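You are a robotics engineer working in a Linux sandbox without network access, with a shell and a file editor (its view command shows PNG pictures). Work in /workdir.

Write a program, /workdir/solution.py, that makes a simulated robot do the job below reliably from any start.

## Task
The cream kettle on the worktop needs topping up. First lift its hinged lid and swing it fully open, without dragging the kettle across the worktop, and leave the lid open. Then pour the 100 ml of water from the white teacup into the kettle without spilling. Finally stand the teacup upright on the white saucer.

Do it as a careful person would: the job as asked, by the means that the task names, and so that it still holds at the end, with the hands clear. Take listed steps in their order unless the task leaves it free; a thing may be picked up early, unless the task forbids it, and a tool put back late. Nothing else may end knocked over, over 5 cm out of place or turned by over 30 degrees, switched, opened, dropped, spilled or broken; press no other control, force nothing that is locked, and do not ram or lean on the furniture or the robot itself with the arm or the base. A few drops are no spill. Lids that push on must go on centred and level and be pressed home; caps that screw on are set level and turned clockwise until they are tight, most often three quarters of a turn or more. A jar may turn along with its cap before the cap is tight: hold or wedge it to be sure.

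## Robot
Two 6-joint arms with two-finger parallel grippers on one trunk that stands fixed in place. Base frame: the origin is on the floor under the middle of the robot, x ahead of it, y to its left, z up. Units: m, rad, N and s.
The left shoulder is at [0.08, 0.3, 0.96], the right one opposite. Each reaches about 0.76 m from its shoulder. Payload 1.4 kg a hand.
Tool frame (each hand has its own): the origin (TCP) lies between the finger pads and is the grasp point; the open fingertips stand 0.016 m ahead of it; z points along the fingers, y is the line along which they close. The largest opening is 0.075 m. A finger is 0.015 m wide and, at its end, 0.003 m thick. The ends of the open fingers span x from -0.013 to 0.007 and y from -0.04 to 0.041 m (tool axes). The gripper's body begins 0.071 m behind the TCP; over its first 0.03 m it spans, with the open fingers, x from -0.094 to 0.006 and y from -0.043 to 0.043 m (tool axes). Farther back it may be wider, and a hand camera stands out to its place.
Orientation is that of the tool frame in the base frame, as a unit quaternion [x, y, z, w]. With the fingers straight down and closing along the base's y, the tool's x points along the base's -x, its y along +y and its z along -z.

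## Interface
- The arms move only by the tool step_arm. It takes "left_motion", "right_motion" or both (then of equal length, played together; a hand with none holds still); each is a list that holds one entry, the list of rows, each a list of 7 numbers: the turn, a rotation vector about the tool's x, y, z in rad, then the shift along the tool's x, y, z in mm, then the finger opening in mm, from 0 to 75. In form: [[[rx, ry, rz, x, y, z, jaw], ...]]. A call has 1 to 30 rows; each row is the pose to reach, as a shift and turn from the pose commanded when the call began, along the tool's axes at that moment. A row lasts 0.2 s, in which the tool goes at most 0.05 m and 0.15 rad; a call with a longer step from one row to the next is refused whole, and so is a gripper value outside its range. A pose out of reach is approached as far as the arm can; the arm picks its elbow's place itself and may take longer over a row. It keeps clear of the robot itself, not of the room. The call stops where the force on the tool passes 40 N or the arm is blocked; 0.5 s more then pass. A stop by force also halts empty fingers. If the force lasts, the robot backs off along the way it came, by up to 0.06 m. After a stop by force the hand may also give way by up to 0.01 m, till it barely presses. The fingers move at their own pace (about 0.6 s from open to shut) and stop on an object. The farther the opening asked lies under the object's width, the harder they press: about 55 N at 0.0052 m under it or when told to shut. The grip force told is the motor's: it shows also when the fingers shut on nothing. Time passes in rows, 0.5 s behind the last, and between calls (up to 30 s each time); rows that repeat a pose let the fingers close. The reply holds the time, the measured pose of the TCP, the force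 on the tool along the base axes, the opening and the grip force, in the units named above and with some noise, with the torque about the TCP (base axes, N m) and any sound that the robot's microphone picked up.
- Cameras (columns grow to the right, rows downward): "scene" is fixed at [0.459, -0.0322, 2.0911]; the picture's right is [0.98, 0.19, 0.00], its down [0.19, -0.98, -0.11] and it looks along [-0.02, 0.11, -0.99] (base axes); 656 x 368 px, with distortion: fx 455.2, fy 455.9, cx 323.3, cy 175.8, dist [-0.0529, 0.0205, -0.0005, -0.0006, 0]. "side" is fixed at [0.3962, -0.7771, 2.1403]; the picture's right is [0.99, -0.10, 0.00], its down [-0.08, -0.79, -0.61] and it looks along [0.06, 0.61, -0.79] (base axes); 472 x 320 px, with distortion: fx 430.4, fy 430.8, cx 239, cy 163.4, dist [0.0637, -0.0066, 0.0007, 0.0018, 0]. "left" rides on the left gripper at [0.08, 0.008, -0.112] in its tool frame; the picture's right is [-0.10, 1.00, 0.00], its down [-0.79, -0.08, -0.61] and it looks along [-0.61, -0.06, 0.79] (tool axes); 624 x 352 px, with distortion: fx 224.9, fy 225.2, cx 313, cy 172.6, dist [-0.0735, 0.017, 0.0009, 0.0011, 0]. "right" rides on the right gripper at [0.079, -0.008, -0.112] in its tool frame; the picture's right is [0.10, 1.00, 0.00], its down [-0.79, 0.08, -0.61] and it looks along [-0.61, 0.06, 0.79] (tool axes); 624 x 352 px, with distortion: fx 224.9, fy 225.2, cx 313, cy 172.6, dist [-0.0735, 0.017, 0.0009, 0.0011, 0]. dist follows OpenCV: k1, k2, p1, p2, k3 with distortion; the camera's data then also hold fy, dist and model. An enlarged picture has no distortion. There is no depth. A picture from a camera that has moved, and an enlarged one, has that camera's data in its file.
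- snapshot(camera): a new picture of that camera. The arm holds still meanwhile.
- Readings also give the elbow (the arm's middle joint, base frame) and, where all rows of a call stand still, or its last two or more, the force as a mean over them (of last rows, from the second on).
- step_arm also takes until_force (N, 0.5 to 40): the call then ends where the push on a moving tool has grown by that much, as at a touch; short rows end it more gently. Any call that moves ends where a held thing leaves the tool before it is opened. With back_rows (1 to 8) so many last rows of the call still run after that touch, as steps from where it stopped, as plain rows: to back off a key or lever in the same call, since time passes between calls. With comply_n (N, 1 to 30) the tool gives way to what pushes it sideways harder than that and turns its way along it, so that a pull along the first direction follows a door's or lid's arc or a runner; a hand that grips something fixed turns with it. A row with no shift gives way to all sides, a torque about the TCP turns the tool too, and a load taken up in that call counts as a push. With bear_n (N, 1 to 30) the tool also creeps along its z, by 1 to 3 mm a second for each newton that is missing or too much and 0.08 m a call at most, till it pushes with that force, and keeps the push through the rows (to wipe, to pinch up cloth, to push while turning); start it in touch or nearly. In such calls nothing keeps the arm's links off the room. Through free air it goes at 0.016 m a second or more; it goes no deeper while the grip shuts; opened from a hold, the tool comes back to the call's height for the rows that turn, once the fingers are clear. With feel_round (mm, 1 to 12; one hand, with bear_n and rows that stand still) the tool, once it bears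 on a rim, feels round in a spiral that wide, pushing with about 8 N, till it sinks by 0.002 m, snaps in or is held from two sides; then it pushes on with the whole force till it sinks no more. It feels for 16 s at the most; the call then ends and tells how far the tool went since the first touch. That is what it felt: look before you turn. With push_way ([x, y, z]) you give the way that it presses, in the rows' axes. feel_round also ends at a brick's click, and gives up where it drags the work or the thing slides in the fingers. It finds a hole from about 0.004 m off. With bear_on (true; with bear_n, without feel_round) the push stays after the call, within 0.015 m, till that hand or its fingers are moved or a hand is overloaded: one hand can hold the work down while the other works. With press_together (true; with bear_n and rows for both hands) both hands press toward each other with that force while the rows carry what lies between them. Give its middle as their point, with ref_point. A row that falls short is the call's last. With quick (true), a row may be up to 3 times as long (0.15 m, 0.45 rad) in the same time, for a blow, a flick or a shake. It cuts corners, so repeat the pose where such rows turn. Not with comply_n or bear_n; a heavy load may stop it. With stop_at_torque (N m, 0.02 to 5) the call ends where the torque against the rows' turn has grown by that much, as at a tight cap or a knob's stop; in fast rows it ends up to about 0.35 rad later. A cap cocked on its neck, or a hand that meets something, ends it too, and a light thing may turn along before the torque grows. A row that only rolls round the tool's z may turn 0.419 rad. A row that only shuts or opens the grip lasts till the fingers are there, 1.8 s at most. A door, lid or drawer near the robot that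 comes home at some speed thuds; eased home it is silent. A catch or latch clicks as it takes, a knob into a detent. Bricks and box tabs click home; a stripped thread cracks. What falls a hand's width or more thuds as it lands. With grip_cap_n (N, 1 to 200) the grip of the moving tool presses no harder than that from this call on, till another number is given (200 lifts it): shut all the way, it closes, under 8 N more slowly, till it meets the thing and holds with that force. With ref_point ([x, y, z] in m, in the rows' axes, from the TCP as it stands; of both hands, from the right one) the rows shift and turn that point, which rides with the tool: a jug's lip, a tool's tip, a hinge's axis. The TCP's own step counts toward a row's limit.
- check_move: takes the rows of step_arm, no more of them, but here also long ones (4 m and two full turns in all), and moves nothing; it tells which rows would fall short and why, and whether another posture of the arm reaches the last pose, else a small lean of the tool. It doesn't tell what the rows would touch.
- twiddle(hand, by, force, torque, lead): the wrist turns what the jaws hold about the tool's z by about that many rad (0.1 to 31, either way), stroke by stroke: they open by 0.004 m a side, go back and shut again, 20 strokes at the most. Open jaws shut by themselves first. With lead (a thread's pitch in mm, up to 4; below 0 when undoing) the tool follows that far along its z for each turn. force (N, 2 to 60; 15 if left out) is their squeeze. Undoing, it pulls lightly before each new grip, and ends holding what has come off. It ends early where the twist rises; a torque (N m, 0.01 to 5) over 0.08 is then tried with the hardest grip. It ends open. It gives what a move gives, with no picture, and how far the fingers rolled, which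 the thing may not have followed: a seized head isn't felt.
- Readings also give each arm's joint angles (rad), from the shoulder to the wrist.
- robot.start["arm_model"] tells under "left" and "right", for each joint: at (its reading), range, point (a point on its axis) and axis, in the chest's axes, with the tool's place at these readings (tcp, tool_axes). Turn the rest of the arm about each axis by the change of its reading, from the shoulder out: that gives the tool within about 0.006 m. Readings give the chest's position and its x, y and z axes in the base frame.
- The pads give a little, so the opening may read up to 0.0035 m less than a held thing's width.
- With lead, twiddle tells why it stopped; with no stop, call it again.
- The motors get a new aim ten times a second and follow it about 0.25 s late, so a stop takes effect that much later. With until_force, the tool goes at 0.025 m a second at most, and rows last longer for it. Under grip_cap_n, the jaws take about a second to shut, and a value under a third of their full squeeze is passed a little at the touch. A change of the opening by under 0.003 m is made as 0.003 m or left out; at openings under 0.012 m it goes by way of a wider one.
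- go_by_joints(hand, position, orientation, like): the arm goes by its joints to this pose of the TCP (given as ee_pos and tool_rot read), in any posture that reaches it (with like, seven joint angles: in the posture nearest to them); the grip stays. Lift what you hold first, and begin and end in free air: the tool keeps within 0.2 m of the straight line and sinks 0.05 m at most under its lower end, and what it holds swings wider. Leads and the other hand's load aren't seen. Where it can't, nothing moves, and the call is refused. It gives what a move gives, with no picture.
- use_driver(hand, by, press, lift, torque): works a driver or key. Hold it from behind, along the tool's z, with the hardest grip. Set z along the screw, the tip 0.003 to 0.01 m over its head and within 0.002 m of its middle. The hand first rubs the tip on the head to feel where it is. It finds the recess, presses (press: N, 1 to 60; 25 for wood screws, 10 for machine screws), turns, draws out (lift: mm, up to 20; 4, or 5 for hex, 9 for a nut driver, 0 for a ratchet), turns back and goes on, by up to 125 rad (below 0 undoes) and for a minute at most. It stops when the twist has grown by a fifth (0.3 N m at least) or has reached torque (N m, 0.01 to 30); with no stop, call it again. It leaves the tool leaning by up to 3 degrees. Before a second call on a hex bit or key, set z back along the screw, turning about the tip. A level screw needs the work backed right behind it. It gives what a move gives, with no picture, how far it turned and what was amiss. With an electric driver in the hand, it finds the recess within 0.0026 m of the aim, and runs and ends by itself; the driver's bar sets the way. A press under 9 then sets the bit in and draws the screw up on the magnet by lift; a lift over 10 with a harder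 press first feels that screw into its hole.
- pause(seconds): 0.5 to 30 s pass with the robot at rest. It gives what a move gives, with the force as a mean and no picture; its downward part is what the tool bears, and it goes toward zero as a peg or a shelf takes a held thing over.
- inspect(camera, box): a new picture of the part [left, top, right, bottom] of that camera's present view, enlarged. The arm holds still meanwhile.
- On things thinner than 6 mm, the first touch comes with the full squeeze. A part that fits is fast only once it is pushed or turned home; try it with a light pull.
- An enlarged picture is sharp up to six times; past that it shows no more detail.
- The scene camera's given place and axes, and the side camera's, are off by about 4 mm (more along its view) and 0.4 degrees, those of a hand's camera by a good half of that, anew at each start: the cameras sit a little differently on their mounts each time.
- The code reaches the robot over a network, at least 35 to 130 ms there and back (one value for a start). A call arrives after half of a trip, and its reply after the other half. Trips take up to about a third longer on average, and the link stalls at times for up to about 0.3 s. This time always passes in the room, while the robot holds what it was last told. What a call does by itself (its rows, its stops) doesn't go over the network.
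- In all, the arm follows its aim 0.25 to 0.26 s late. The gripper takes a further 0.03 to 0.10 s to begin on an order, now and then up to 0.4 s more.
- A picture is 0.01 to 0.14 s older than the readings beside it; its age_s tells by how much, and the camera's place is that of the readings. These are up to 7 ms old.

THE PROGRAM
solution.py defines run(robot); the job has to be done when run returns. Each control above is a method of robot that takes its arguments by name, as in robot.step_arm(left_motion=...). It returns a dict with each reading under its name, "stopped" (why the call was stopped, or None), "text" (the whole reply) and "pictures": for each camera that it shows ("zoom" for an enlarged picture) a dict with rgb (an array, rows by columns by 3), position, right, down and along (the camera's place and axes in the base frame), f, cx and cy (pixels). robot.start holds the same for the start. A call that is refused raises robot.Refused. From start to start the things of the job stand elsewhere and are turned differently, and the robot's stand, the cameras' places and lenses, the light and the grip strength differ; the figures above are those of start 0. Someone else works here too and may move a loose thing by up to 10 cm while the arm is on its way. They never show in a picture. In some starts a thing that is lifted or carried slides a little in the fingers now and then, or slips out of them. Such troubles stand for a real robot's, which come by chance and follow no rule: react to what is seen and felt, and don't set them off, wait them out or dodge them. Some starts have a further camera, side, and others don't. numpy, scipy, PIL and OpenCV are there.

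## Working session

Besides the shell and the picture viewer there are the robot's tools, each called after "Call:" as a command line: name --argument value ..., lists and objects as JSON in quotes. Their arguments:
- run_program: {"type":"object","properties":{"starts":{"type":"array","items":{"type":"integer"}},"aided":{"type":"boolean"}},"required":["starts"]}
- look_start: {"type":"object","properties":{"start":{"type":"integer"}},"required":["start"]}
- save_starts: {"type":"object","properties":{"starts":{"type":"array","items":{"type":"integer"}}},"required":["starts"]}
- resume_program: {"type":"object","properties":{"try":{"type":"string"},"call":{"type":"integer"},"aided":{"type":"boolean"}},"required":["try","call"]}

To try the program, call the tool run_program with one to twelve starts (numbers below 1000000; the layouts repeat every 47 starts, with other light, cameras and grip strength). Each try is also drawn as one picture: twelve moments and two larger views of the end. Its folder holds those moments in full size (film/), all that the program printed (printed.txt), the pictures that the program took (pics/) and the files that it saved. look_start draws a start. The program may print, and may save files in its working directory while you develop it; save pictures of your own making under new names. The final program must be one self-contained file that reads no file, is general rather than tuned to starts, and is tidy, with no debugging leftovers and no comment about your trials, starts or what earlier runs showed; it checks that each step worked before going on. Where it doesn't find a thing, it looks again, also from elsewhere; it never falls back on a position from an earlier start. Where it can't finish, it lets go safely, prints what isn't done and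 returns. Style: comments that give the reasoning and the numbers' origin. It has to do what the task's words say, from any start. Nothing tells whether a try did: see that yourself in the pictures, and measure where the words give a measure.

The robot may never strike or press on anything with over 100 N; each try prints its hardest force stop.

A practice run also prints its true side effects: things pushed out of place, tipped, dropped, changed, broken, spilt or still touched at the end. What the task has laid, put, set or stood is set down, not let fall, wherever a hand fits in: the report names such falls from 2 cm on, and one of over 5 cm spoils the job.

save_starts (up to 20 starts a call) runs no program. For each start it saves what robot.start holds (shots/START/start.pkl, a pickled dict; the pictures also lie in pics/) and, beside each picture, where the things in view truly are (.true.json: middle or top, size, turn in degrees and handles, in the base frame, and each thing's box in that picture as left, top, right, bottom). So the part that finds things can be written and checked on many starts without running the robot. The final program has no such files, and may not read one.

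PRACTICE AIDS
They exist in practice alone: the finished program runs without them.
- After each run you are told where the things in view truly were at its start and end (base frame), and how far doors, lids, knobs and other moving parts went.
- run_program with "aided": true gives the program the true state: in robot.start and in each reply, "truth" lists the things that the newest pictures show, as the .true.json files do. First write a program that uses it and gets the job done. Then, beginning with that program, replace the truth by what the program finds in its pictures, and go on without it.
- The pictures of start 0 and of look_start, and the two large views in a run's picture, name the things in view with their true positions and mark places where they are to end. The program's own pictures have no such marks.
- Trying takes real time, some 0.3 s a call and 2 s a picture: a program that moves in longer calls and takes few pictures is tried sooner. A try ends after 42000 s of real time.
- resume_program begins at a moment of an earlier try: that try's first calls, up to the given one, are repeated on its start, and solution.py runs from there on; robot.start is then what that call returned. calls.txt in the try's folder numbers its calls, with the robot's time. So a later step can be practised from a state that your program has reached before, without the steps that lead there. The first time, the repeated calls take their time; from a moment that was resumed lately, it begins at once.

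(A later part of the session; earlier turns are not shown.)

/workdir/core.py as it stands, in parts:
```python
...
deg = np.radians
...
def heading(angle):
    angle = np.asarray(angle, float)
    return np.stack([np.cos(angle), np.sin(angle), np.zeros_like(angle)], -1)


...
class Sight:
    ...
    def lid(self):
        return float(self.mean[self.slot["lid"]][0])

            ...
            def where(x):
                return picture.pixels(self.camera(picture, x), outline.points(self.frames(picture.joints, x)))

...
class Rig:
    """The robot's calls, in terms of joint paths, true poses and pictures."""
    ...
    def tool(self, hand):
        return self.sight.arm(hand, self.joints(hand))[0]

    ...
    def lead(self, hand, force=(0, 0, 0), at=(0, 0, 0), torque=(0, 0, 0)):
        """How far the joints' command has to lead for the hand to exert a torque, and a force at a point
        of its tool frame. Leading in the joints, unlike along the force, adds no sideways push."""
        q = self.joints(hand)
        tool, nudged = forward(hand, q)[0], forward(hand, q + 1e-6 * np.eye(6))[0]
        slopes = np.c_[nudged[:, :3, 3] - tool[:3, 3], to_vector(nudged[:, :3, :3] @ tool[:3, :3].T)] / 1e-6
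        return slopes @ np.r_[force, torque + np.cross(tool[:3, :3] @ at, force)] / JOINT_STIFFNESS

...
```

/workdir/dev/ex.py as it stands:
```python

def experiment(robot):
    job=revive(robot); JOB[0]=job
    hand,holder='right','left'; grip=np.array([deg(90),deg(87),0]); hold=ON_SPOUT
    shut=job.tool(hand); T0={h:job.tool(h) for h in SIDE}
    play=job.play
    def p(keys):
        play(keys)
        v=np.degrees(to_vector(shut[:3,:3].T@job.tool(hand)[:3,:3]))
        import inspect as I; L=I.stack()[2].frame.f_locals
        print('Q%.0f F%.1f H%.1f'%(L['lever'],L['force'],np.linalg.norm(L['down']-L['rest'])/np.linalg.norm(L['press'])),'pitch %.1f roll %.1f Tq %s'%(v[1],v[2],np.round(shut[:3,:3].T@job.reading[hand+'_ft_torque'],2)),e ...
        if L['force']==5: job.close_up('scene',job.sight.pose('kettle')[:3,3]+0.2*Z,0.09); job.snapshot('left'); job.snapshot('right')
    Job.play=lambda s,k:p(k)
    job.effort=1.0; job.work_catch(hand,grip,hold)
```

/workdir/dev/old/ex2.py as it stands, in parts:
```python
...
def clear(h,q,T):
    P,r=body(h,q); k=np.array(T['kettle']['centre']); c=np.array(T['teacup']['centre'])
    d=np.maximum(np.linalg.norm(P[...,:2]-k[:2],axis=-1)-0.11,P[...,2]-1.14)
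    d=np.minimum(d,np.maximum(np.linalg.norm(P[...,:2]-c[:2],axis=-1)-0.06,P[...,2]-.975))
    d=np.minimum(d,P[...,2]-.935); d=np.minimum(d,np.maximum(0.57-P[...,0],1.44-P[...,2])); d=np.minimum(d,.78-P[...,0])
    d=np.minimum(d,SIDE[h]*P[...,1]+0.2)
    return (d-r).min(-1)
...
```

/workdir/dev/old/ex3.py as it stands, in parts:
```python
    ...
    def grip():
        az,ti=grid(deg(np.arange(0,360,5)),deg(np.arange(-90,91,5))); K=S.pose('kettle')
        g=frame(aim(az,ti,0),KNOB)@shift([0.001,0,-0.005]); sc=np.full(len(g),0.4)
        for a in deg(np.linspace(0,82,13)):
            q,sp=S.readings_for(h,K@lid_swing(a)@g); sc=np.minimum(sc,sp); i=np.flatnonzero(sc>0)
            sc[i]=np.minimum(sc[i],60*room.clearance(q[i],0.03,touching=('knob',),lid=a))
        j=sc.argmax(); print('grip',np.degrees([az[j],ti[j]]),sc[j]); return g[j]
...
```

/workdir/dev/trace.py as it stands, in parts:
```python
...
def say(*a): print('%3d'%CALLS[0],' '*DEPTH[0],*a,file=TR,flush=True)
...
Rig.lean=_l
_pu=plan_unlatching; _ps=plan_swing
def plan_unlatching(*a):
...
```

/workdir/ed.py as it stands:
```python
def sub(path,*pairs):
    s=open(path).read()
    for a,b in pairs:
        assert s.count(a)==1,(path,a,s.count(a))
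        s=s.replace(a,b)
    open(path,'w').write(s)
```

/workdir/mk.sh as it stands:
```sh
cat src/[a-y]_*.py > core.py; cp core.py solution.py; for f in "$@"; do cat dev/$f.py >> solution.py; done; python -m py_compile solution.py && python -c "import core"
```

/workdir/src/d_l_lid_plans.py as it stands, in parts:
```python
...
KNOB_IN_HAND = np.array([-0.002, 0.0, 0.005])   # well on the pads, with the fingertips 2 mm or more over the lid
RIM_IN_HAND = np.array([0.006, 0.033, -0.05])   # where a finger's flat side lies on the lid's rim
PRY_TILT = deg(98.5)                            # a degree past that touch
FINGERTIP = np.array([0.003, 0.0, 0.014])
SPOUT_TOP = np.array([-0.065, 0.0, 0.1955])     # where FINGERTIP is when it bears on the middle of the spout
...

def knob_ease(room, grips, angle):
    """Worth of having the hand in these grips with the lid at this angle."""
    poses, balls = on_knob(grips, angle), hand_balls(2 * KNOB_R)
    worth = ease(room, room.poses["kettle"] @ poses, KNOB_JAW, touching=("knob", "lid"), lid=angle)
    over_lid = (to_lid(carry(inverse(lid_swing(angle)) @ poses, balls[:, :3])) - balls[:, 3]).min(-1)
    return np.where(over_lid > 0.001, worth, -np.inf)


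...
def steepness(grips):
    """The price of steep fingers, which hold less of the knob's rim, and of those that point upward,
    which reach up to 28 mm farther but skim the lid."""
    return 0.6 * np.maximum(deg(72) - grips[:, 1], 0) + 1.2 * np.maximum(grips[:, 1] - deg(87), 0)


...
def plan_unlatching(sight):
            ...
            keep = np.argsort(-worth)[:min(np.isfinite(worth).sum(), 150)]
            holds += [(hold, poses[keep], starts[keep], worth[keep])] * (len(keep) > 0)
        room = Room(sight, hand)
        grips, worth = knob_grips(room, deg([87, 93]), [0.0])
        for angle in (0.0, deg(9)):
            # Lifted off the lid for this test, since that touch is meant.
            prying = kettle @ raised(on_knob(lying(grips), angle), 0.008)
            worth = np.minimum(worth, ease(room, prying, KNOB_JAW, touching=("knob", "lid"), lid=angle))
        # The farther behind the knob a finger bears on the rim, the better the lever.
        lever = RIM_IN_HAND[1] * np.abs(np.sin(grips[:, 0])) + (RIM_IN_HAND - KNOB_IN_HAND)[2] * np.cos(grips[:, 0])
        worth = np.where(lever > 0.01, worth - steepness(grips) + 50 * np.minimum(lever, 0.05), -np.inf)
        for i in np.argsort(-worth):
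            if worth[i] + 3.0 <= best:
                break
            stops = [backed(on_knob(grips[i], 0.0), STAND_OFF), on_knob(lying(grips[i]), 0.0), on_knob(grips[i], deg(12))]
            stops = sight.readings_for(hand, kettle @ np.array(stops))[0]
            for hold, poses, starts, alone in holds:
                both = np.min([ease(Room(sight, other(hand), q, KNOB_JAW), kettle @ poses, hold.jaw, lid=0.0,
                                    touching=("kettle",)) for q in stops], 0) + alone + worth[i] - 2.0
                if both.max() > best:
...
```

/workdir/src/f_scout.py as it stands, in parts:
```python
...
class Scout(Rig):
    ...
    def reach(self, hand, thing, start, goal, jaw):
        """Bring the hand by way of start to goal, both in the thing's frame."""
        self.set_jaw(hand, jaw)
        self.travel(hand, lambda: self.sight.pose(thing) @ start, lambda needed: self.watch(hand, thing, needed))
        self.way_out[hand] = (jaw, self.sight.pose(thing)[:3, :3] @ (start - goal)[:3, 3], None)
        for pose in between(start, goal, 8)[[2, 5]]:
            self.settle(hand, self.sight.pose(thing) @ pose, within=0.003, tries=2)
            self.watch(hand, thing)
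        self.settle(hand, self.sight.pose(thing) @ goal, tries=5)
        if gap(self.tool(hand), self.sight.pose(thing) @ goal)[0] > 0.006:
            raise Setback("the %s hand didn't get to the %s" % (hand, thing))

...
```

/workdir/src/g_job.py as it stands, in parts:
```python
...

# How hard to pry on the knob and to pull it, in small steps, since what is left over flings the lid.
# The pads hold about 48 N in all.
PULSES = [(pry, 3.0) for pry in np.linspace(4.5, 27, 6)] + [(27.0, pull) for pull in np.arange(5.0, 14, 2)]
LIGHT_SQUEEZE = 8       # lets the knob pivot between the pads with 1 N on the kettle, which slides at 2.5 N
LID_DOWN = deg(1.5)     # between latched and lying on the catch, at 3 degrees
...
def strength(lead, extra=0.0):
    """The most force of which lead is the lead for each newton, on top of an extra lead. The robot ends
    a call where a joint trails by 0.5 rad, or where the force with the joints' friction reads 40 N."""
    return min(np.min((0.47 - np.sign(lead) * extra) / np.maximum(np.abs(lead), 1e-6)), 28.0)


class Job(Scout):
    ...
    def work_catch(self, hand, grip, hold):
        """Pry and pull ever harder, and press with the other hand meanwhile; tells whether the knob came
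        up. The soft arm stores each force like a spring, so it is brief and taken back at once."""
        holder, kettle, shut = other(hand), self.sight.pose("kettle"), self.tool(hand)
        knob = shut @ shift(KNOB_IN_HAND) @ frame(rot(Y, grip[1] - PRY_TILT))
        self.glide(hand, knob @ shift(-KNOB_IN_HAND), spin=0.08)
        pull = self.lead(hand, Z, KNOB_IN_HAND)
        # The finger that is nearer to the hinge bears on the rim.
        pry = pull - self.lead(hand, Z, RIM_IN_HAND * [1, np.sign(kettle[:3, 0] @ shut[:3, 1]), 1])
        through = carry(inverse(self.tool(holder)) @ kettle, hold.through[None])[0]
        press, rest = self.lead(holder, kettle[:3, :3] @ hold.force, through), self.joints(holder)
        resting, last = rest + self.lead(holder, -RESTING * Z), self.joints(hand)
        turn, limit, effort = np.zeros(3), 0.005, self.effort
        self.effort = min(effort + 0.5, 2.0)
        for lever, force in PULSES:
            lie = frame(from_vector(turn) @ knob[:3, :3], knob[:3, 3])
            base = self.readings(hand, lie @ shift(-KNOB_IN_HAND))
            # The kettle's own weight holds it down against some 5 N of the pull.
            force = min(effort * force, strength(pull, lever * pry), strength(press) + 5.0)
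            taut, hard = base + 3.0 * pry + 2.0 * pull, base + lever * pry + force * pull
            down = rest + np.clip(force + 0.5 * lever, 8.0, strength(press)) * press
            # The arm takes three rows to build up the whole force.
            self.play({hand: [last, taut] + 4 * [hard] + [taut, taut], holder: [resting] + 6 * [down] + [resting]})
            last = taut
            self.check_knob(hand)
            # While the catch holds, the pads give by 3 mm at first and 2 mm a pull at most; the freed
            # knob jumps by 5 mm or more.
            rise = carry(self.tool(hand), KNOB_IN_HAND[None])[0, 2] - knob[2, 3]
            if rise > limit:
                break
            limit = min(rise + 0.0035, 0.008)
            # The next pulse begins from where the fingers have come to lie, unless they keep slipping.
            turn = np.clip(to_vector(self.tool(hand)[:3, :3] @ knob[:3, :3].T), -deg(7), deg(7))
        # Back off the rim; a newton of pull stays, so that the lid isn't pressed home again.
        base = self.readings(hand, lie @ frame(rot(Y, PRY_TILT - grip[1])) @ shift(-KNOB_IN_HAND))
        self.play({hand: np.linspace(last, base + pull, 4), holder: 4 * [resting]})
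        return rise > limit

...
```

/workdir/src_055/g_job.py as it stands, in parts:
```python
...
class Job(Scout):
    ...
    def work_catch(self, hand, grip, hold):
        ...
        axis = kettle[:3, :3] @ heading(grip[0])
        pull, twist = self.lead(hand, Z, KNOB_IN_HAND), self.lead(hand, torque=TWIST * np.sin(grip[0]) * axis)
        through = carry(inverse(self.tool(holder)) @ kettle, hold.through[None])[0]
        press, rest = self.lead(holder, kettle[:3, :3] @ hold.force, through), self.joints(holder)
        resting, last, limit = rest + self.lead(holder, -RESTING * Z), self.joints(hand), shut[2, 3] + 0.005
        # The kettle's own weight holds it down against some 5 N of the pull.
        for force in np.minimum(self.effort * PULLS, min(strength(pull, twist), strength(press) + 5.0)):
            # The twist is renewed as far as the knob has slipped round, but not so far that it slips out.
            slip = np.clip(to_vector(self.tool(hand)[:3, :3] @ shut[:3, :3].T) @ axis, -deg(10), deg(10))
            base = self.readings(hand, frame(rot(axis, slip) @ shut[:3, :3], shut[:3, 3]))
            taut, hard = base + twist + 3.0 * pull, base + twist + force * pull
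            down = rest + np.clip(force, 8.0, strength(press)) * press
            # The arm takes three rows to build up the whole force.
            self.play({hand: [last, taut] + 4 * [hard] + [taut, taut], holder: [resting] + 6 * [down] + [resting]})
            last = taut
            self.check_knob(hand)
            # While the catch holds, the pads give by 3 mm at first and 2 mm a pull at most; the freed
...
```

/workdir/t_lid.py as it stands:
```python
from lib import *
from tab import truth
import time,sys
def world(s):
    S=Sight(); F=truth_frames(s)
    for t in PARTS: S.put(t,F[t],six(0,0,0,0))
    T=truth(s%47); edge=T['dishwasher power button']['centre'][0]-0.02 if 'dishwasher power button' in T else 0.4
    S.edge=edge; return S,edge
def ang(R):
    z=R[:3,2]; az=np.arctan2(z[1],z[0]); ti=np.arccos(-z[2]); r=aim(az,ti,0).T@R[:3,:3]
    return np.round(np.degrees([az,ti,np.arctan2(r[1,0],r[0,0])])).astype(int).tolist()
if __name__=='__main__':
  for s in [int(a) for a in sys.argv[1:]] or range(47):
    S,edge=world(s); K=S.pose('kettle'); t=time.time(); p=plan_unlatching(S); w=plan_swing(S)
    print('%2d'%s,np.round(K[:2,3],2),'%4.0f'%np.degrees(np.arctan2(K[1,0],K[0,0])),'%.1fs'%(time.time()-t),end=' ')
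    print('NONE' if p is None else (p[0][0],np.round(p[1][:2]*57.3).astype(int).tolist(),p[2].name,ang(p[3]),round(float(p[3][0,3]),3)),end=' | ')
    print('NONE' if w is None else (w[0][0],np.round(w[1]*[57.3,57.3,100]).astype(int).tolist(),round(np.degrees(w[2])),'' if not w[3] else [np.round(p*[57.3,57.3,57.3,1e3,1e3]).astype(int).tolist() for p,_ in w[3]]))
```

View /tmp/m.png

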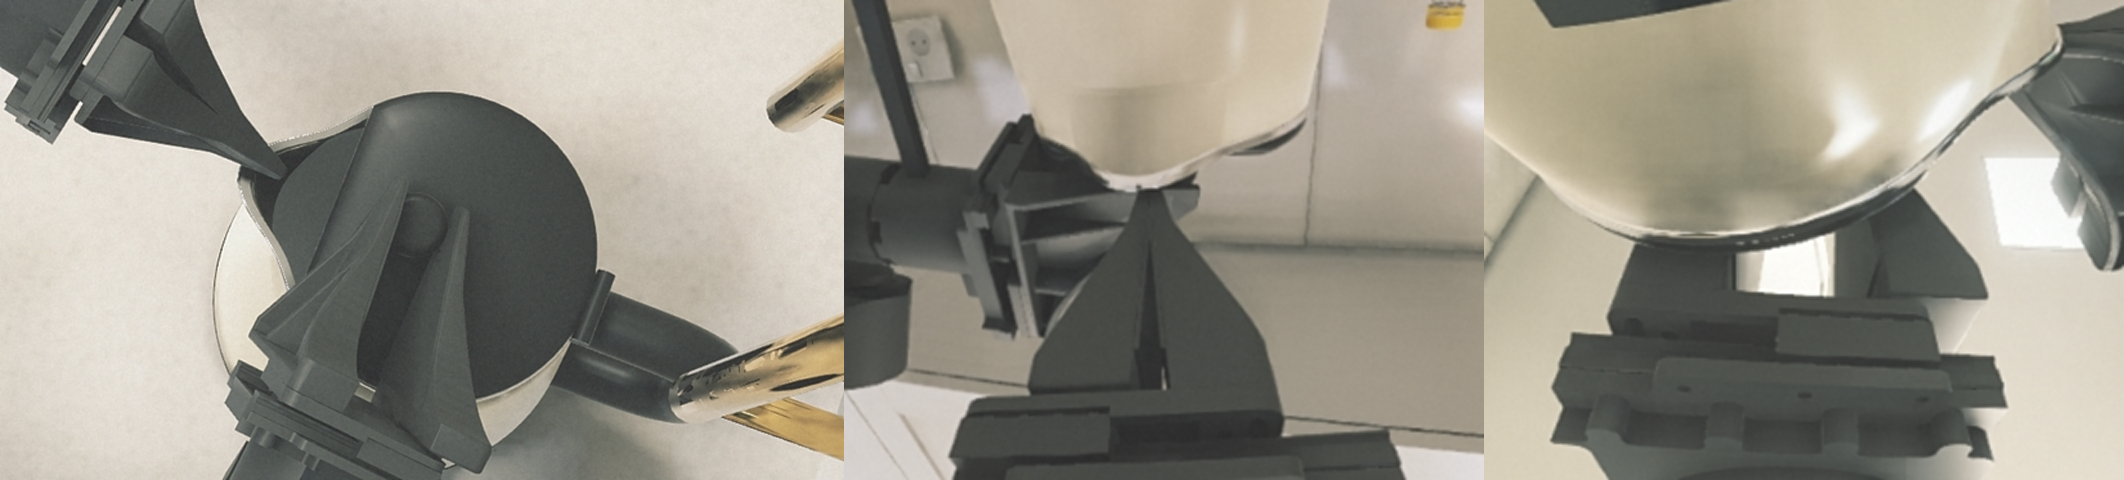

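```bash
cd /workdir && cat > /tmp/e4.py <<'EOF'
from ed import sub
sub('src/d_l_lid_plans.py',
('''RIM_IN_HAND = np.array([0.006, 0.033, -0.05])   # where a finger's flat side lies on the lid's rim
PRY_TILT = deg(98.5)                            # a degree past that touch
''','''RIM_IN_HAND = np.array([0.006, 0.0, -0.05])     # where the fingers' flat sides lie on the lid's rim
PRY_TILT = deg(98.5)                            # a degree past that touch
PRY, TWIST = 27.0, 0.45                         # N and N m on the knob; the pads hold 48 N or 0.55 N m
'''),
('''def knob_ease(room, grips, angle):''','''def pry_lever(azimuth):
    """How much nearer to the hinge than the knob the lying fingers bear on the rim."""
    return (RIM_IN_HAND - KNOB_IN_HAND)[2] * np.cos(azimuth)


def knob_ease(room, grips, angle):'''),
('''        # The farther behind the knob a finger bears on the rim, the better the lever.
        lever = RIM_IN_HAND[1] * np.abs(np.sin(grips[:, 0])) + (RIM_IN_HAND - KNOB_IN_HAND)[2] * np.cos(grips[:, 0])
        worth = np.where(lever > 0.01, worth - steepness(grips) + 50 * np.minimum(lever, 0.05), -np.inf)
''','''        # Fingers from the hinge's side can pry, and fingers along the hinge can twist. Catches take up to 1.6 N m.
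        torque = PRY * pry_lever(grips[:, 0]) + TWIST * np.abs(np.sin(grips[:, 0]))
        worth = worth - steepness(grips) + 1.6 * np.clip(torque, -0.3, 1.2)
'''))
s=open('src/g_job.py').read()
a=s.index('# How hard to pry'); b=s.index('LIGHT_SQUEEZE')
s=s[:a]+'''# The share of PRY and the pull on the knob. They grow in small steps, since what is left over flings the lid.
PULSES = [(share, 3.0) for share in np.linspace(0.2, 1, 5)] + [(1.0, pull) for pull in np.arange(5.0, 18, 2)]
'''+s[b:]
open('src/g_job.py','w').write(s)
sub('src/g_job.py',
('''        # The finger that is nearer to the hinge bears on the rim.
        pry = pull - self.lead(hand, Z, RIM_IN_HAND * [1, np.sign(kettle[:3, 0] @ shut[:3, 1]), 1])
''','''        # With little lever, prying would only use up the wrist's strength.
        most = PRY * np.clip(pry_lever(grip[0]) / 0.02, 0.3, 1)
        pry = most * (pull - self.lead(hand, Z, RIM_IN_HAND))
        twist = self.lead(hand, torque=TWIST * np.sin(grip[0]) * kettle[:3, :3] @ heading(grip[0]))
'''),
("for lever, force in PULSES:","for share, force in PULSES:"),
("strength(pull, lever * pry)","strength(pull, twist + share * pry)"),
("taut, hard = base + 3.0 * pry + 2.0 * pull, base + lever * pry + force * pull","taut, hard = base + 0.5 * twist + 0.1 * pry + 2.0 * pull, base + twist + share * pry + force * pull"),
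("force + 0.5 * lever, 8.0","force + 0.5 * share * most, 8.0"),
("-deg(7), deg(7))","-deg(10), deg(10))"),
('''        """Pry and pull ever harder''','''        """Pry, twist and pull ever harder'''),
)
sub('dev/ex.py',("L['lever']","L['share']*L['most']"))
EOF
PYTHONPATH=. python /tmp/e4.py && sh mk.sh trace spy state exlib ex && sh all.sh t_lid.py | cut -d'|' -f1 | sed -e "s/[][(),']//g" | awk '{printf "%s:%s%s/%s %s %s/%s/%s | ", $1,$6,$7,$8,substr($9,1,1),$10,$11,$12} END{print ""}'
```

```text
0:r120/87 s 15/83/0 | 1:l270/87 s -8/83/0 | 2:l128/87 s -105/65/70 | 3:l233/87 s 7/83/0 | 4:r128/93 s 68/83/0 | 5:r128/87 s 90/83/-70 | 6:r233/93 h 180/75/0 | 7:l120/87 h 180/75/0 | 8:r128/87 s 68/83/0 | 9:l240/87 s -15/83/0 | 10:l135/87 s -83/83/35 | 11:r113/87 s 15/75/0 | 12:r233/87 h 180/75/0 | 13:l233/87 s -67/83/0 | 14:l233/87 s -83/102/0 | 15:r240/87 h 180/75/0 | 16:l120/87 h 180/75/0 | 17:l240/87 s -15/83/0 | 18:r240/87 h 180/75/0 | 19:r233/93 h 180/97/0 | 20:l233/87 s -67/83/0 | 21:l225/93 s -90/102/70 | 22:l233/87 s -67/83/0 | 23:l240/87 s -30/83/0 | 24:l233/87 s -67/83/0 | 25:l120/87 h 180/75/0 | 26:l263/87 s -8/83/0 | 27:l255/87 s -8/83/0 | 28:r90/87 s 15/83/0 | 29:l278/87 s 30/83/0 | 30:r128/87 s 75/83/0 | 31:l120/87 h -173/75/27 | 32:l120/87 h 180/75/0 | 33:r98/87 s -15/83/0 | 34:l270/87 s -8/83/0 | 35:l120/87 h 180/75/0 | 36:r120/87 s 15/83/0 | 37:r225/93 h 120/85/-87 | 38:l120/87 h 180/75/0 | 39:l120/87 h 172/75/-27 | 40:l128/93 h 180/75/0 | 41:r90/87 s 15/83/0 | 42:l240/87 s -15/83/0 | 43:l233/87 s -67/83/0 | 44:r135/87 s 98/83/-70 | 45:r128/87 s 68/83/0 | 46:l248/87 s -8/83/0 | 
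```

Call:
resume_program --try "060_start28" --call 60 --aided true

```text
start 28: the program ran to its end; ended at 128 s after 33 calls; force stops 0; side effects: kettle lid is still touched; kettle is still touched; picture: runs/065_start28/film.png
truly, at the start (base frame, m): kettle lid middle [0.589, -0.014, 1.109], turned to -0.0 degrees (shut 0.0, open 82.0); teacup middle [0.431, 0.178, 0.941], turned 38.0 degrees; kettle middle [0.617, -0.016, 1.008], turned -3.0 degrees; saucer middle [0.474, -0.337, 0.92], turned 146.0 degrees; dishwasher power button middle [0.4, 0.22, 0.771], slid to -0.0 (shut 0.0, open 0.002); dishwasher program dial middle [0.391, 0.16, 0.777], turned to 0.0 degrees (shut 0.0, open 240.0); dishwasher start button middle [0.4, -0.12, 0.771], slid to -0.0 (shut 0.0, open 0.002); top right waiters' station drawer middle [0.626, -0.422, 0.788], slid to 0.0 (shut 0.0, open 0.475); kettle switch middle [0.637, -0.113, 0.932], turned to -0.0 degrees (shut 0.0, open 14.0); second right waiters' station drawer middle [0.626, -0.422, 0.642], slid to 0.0 (shut 0.0, open 0.475); kettle base middle [0.728, -0.335, 0.921], turned -90.0 degrees
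truly, at the end (base frame, m): kettle lid middle [0.593, -0.012, 1.112], turned to 2.8 degrees (shut 0.0, open 82.0); teacup middle [0.431, 0.178, 0.941], turned 38.0 degrees; kettle middle [0.62, -0.013, 1.008], turned -2.0 degrees; saucer middle [0.474, -0.337, 0.92], turned 146.0 degrees; kettle switch middle [0.642, -0.11, 0.932], turned to 0.0 degrees (shut 0.0, open 14.0); lid middle [0.898, 0.2, 1.12], turned -90.0 degrees; ramekin middle [0.908, 0.05, 0.933], turned 180.0 degrees; dishwasher tablet middle [0.908, 0.064, 0.925], turned 180.0 degrees; water bottle middle [0.898, 0.2, 1.016], turned -90.0 degrees; kettle base middle [0.728, -0.335, 0.921], turned -90.0 degrees
truly, parts that move: kettle lid turns from 0 (shut) to 82 (open) degrees: -0 at the start, -0 to 5.8 on the way, 2.8 at the end; dishwasher power button slides from 0 (shut) to 2 (open) mm: -0 at the start, -0 to -0 on the way, -0 at the end; dishwasher program dial turns from 0 (shut) to 240 (open) degrees: 0 at the start, 0 to 0 on the way, 0 at the end; dishwasher start button slides from 0 (shut) to 2 (open) mm: -0 at the start, -0 to -0 on the way, -0 at the end; top right waiters' station drawer slides from 0 (shut) to 475 (open) mm: 0 at the start, 0 to 0 on the way, 0 at the end; kettle switch turns from 0 (shut) to 14 (open) degrees: -0 at the start, -0 to -0 on the way, 0 at the end; second right waiters' station drawer slides from 0 (shut) to 475 (open) mm: 0 at the start, 0 to 0 on the way, 0 at the end
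Q2 F3.0 H8.0 pitch -11.6 roll 0.3 Tq [-0.15  0.07 -0.08]  l d[0 0 1] F[-5  1  3] r d[-1  0  0] F[ 1 -2  0] w23 lid 0.0 piv [0.648, -0.015, 1.109] tilt 0 yaw -2.0
Q3 F3.0 H8.0 pitch -11.8 roll 0.6 Tq [-0.13  0.03 -0.17]  l d[0 0 2] F[ 2 -2  6] r d[ 0 -1 -1] F[-4 -2 -1] w23 lid 0.1 piv [0.648, -0.015, 1.109] tilt 0 yaw -2.0
Q5 F3.0 H8.0 pitch -12.2 roll 1.1 Tq [ 0.06  0.1  -0.09]  l d[ 0 -1  0] F[-6  4  2] r d[ 0  0 -1] F[-3 -2 -1] w23 lid 0.0 piv [0.649, -0.015, 1.109] tilt 0 yaw -2.0
Q6 F3.0 H8.0 pitch -12.5 roll 1.1 Tq [-0.03  0.02 -0.13]  l d[0 0 0] F[-3  1  3] r d[0 0 0] F[-5 -1 -2] w23 lid 0.1 piv [0.649, -0.015, 1.109] tilt 0 yaw -2.0
Q8 F3.0 H8.0 pitch -12.8 roll 1.5 Tq [-0.06  0.06 -0.06]  l d[0 0 0] F[-1  2  4] r d[ 0  0 -1] F[-2 -1  0] w23 lid 0.0 piv [0.649, -0.015, 1.109] tilt 0 yaw -2.0
Q8 F5.0 H9.1 pitch -13.1 roll 1.6 Tq [-0.1   0.09 -0.07]  l d[1 1 0] F[-3  2  3] r d[0 0 0] F[ 1 -2 -1] w23 lid 0.0 piv [0.649, -0.015, 1.109] tilt 0 yaw -2.0
Q8 F7.0 H11.1 pitch -13.9 roll 3.7 Tq [-0.08  0.1   0.27]  l d[1 0 1] F[-4  1  2] r d[1 0 3] F[3 0 1] w23 lid 2.6 piv [0.649, -0.015, 1.109] tilt 0 yaw -2.0
Q8 F9.0 H13.1 pitch -15.2 roll 4.7 Tq [ 0.09 -0.05  0.16]  l d[1 1 1] F[-3  1  3] r d[2 0 5] F[ 1 -1  1] w23 lid 4.2 piv [0.649, -0.015, 1.109] tilt 0 yaw -2.0
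Q8 F11.0 H15.1 pitch -16.9 roll 5.4 Tq [-0.02 -0.1   0.1 ]  l d[1 0 1] F[ 0 -1  5] r d[ 3 -1  7] F[ 4 -1  1] w23 lid 5.8 piv [0.65, -0.015, 1.109] tilt 0 yaw -2.0
Q8 F11.0 H15.1 pitch -5.2 roll 2.5 Tq [-0.08 -0.   -0.04]  l d[1 0 1] F[-1  1  4] r d[3 1 4] F[7 2 1] w23 lid 2.8 piv [0.651, -0.014, 1.109] tilt 0 yaw -2.0
```

```bash
cd /workdir && python - <<'EOF'
from ed import sub
sub('src/f_scout.py',("@ goal, tries=5)","@ goal, tries=8)"))
sub('dev/trace.py',("_pu=plan_unlatching","""_glide=Rig.glide; GL=[]
def _g(s,h,p,*a,**k): _glide(s,h,p,*a,**k); GL.append(np.round(1000*(s.tool(h)-p)[:3,3]).astype(int).tolist())
Rig.glide=_g
_settle=Rig.settle
def _s(s,*a,**k):
    GL.clear(); _settle(s,*a,**k)
    if len(GL)>3: say('settle',*GL)
Rig.settle=_s
_pu=plan_unlatching"""))
EOF
sh mk.sh trace spy
```

```text
(no output)
```

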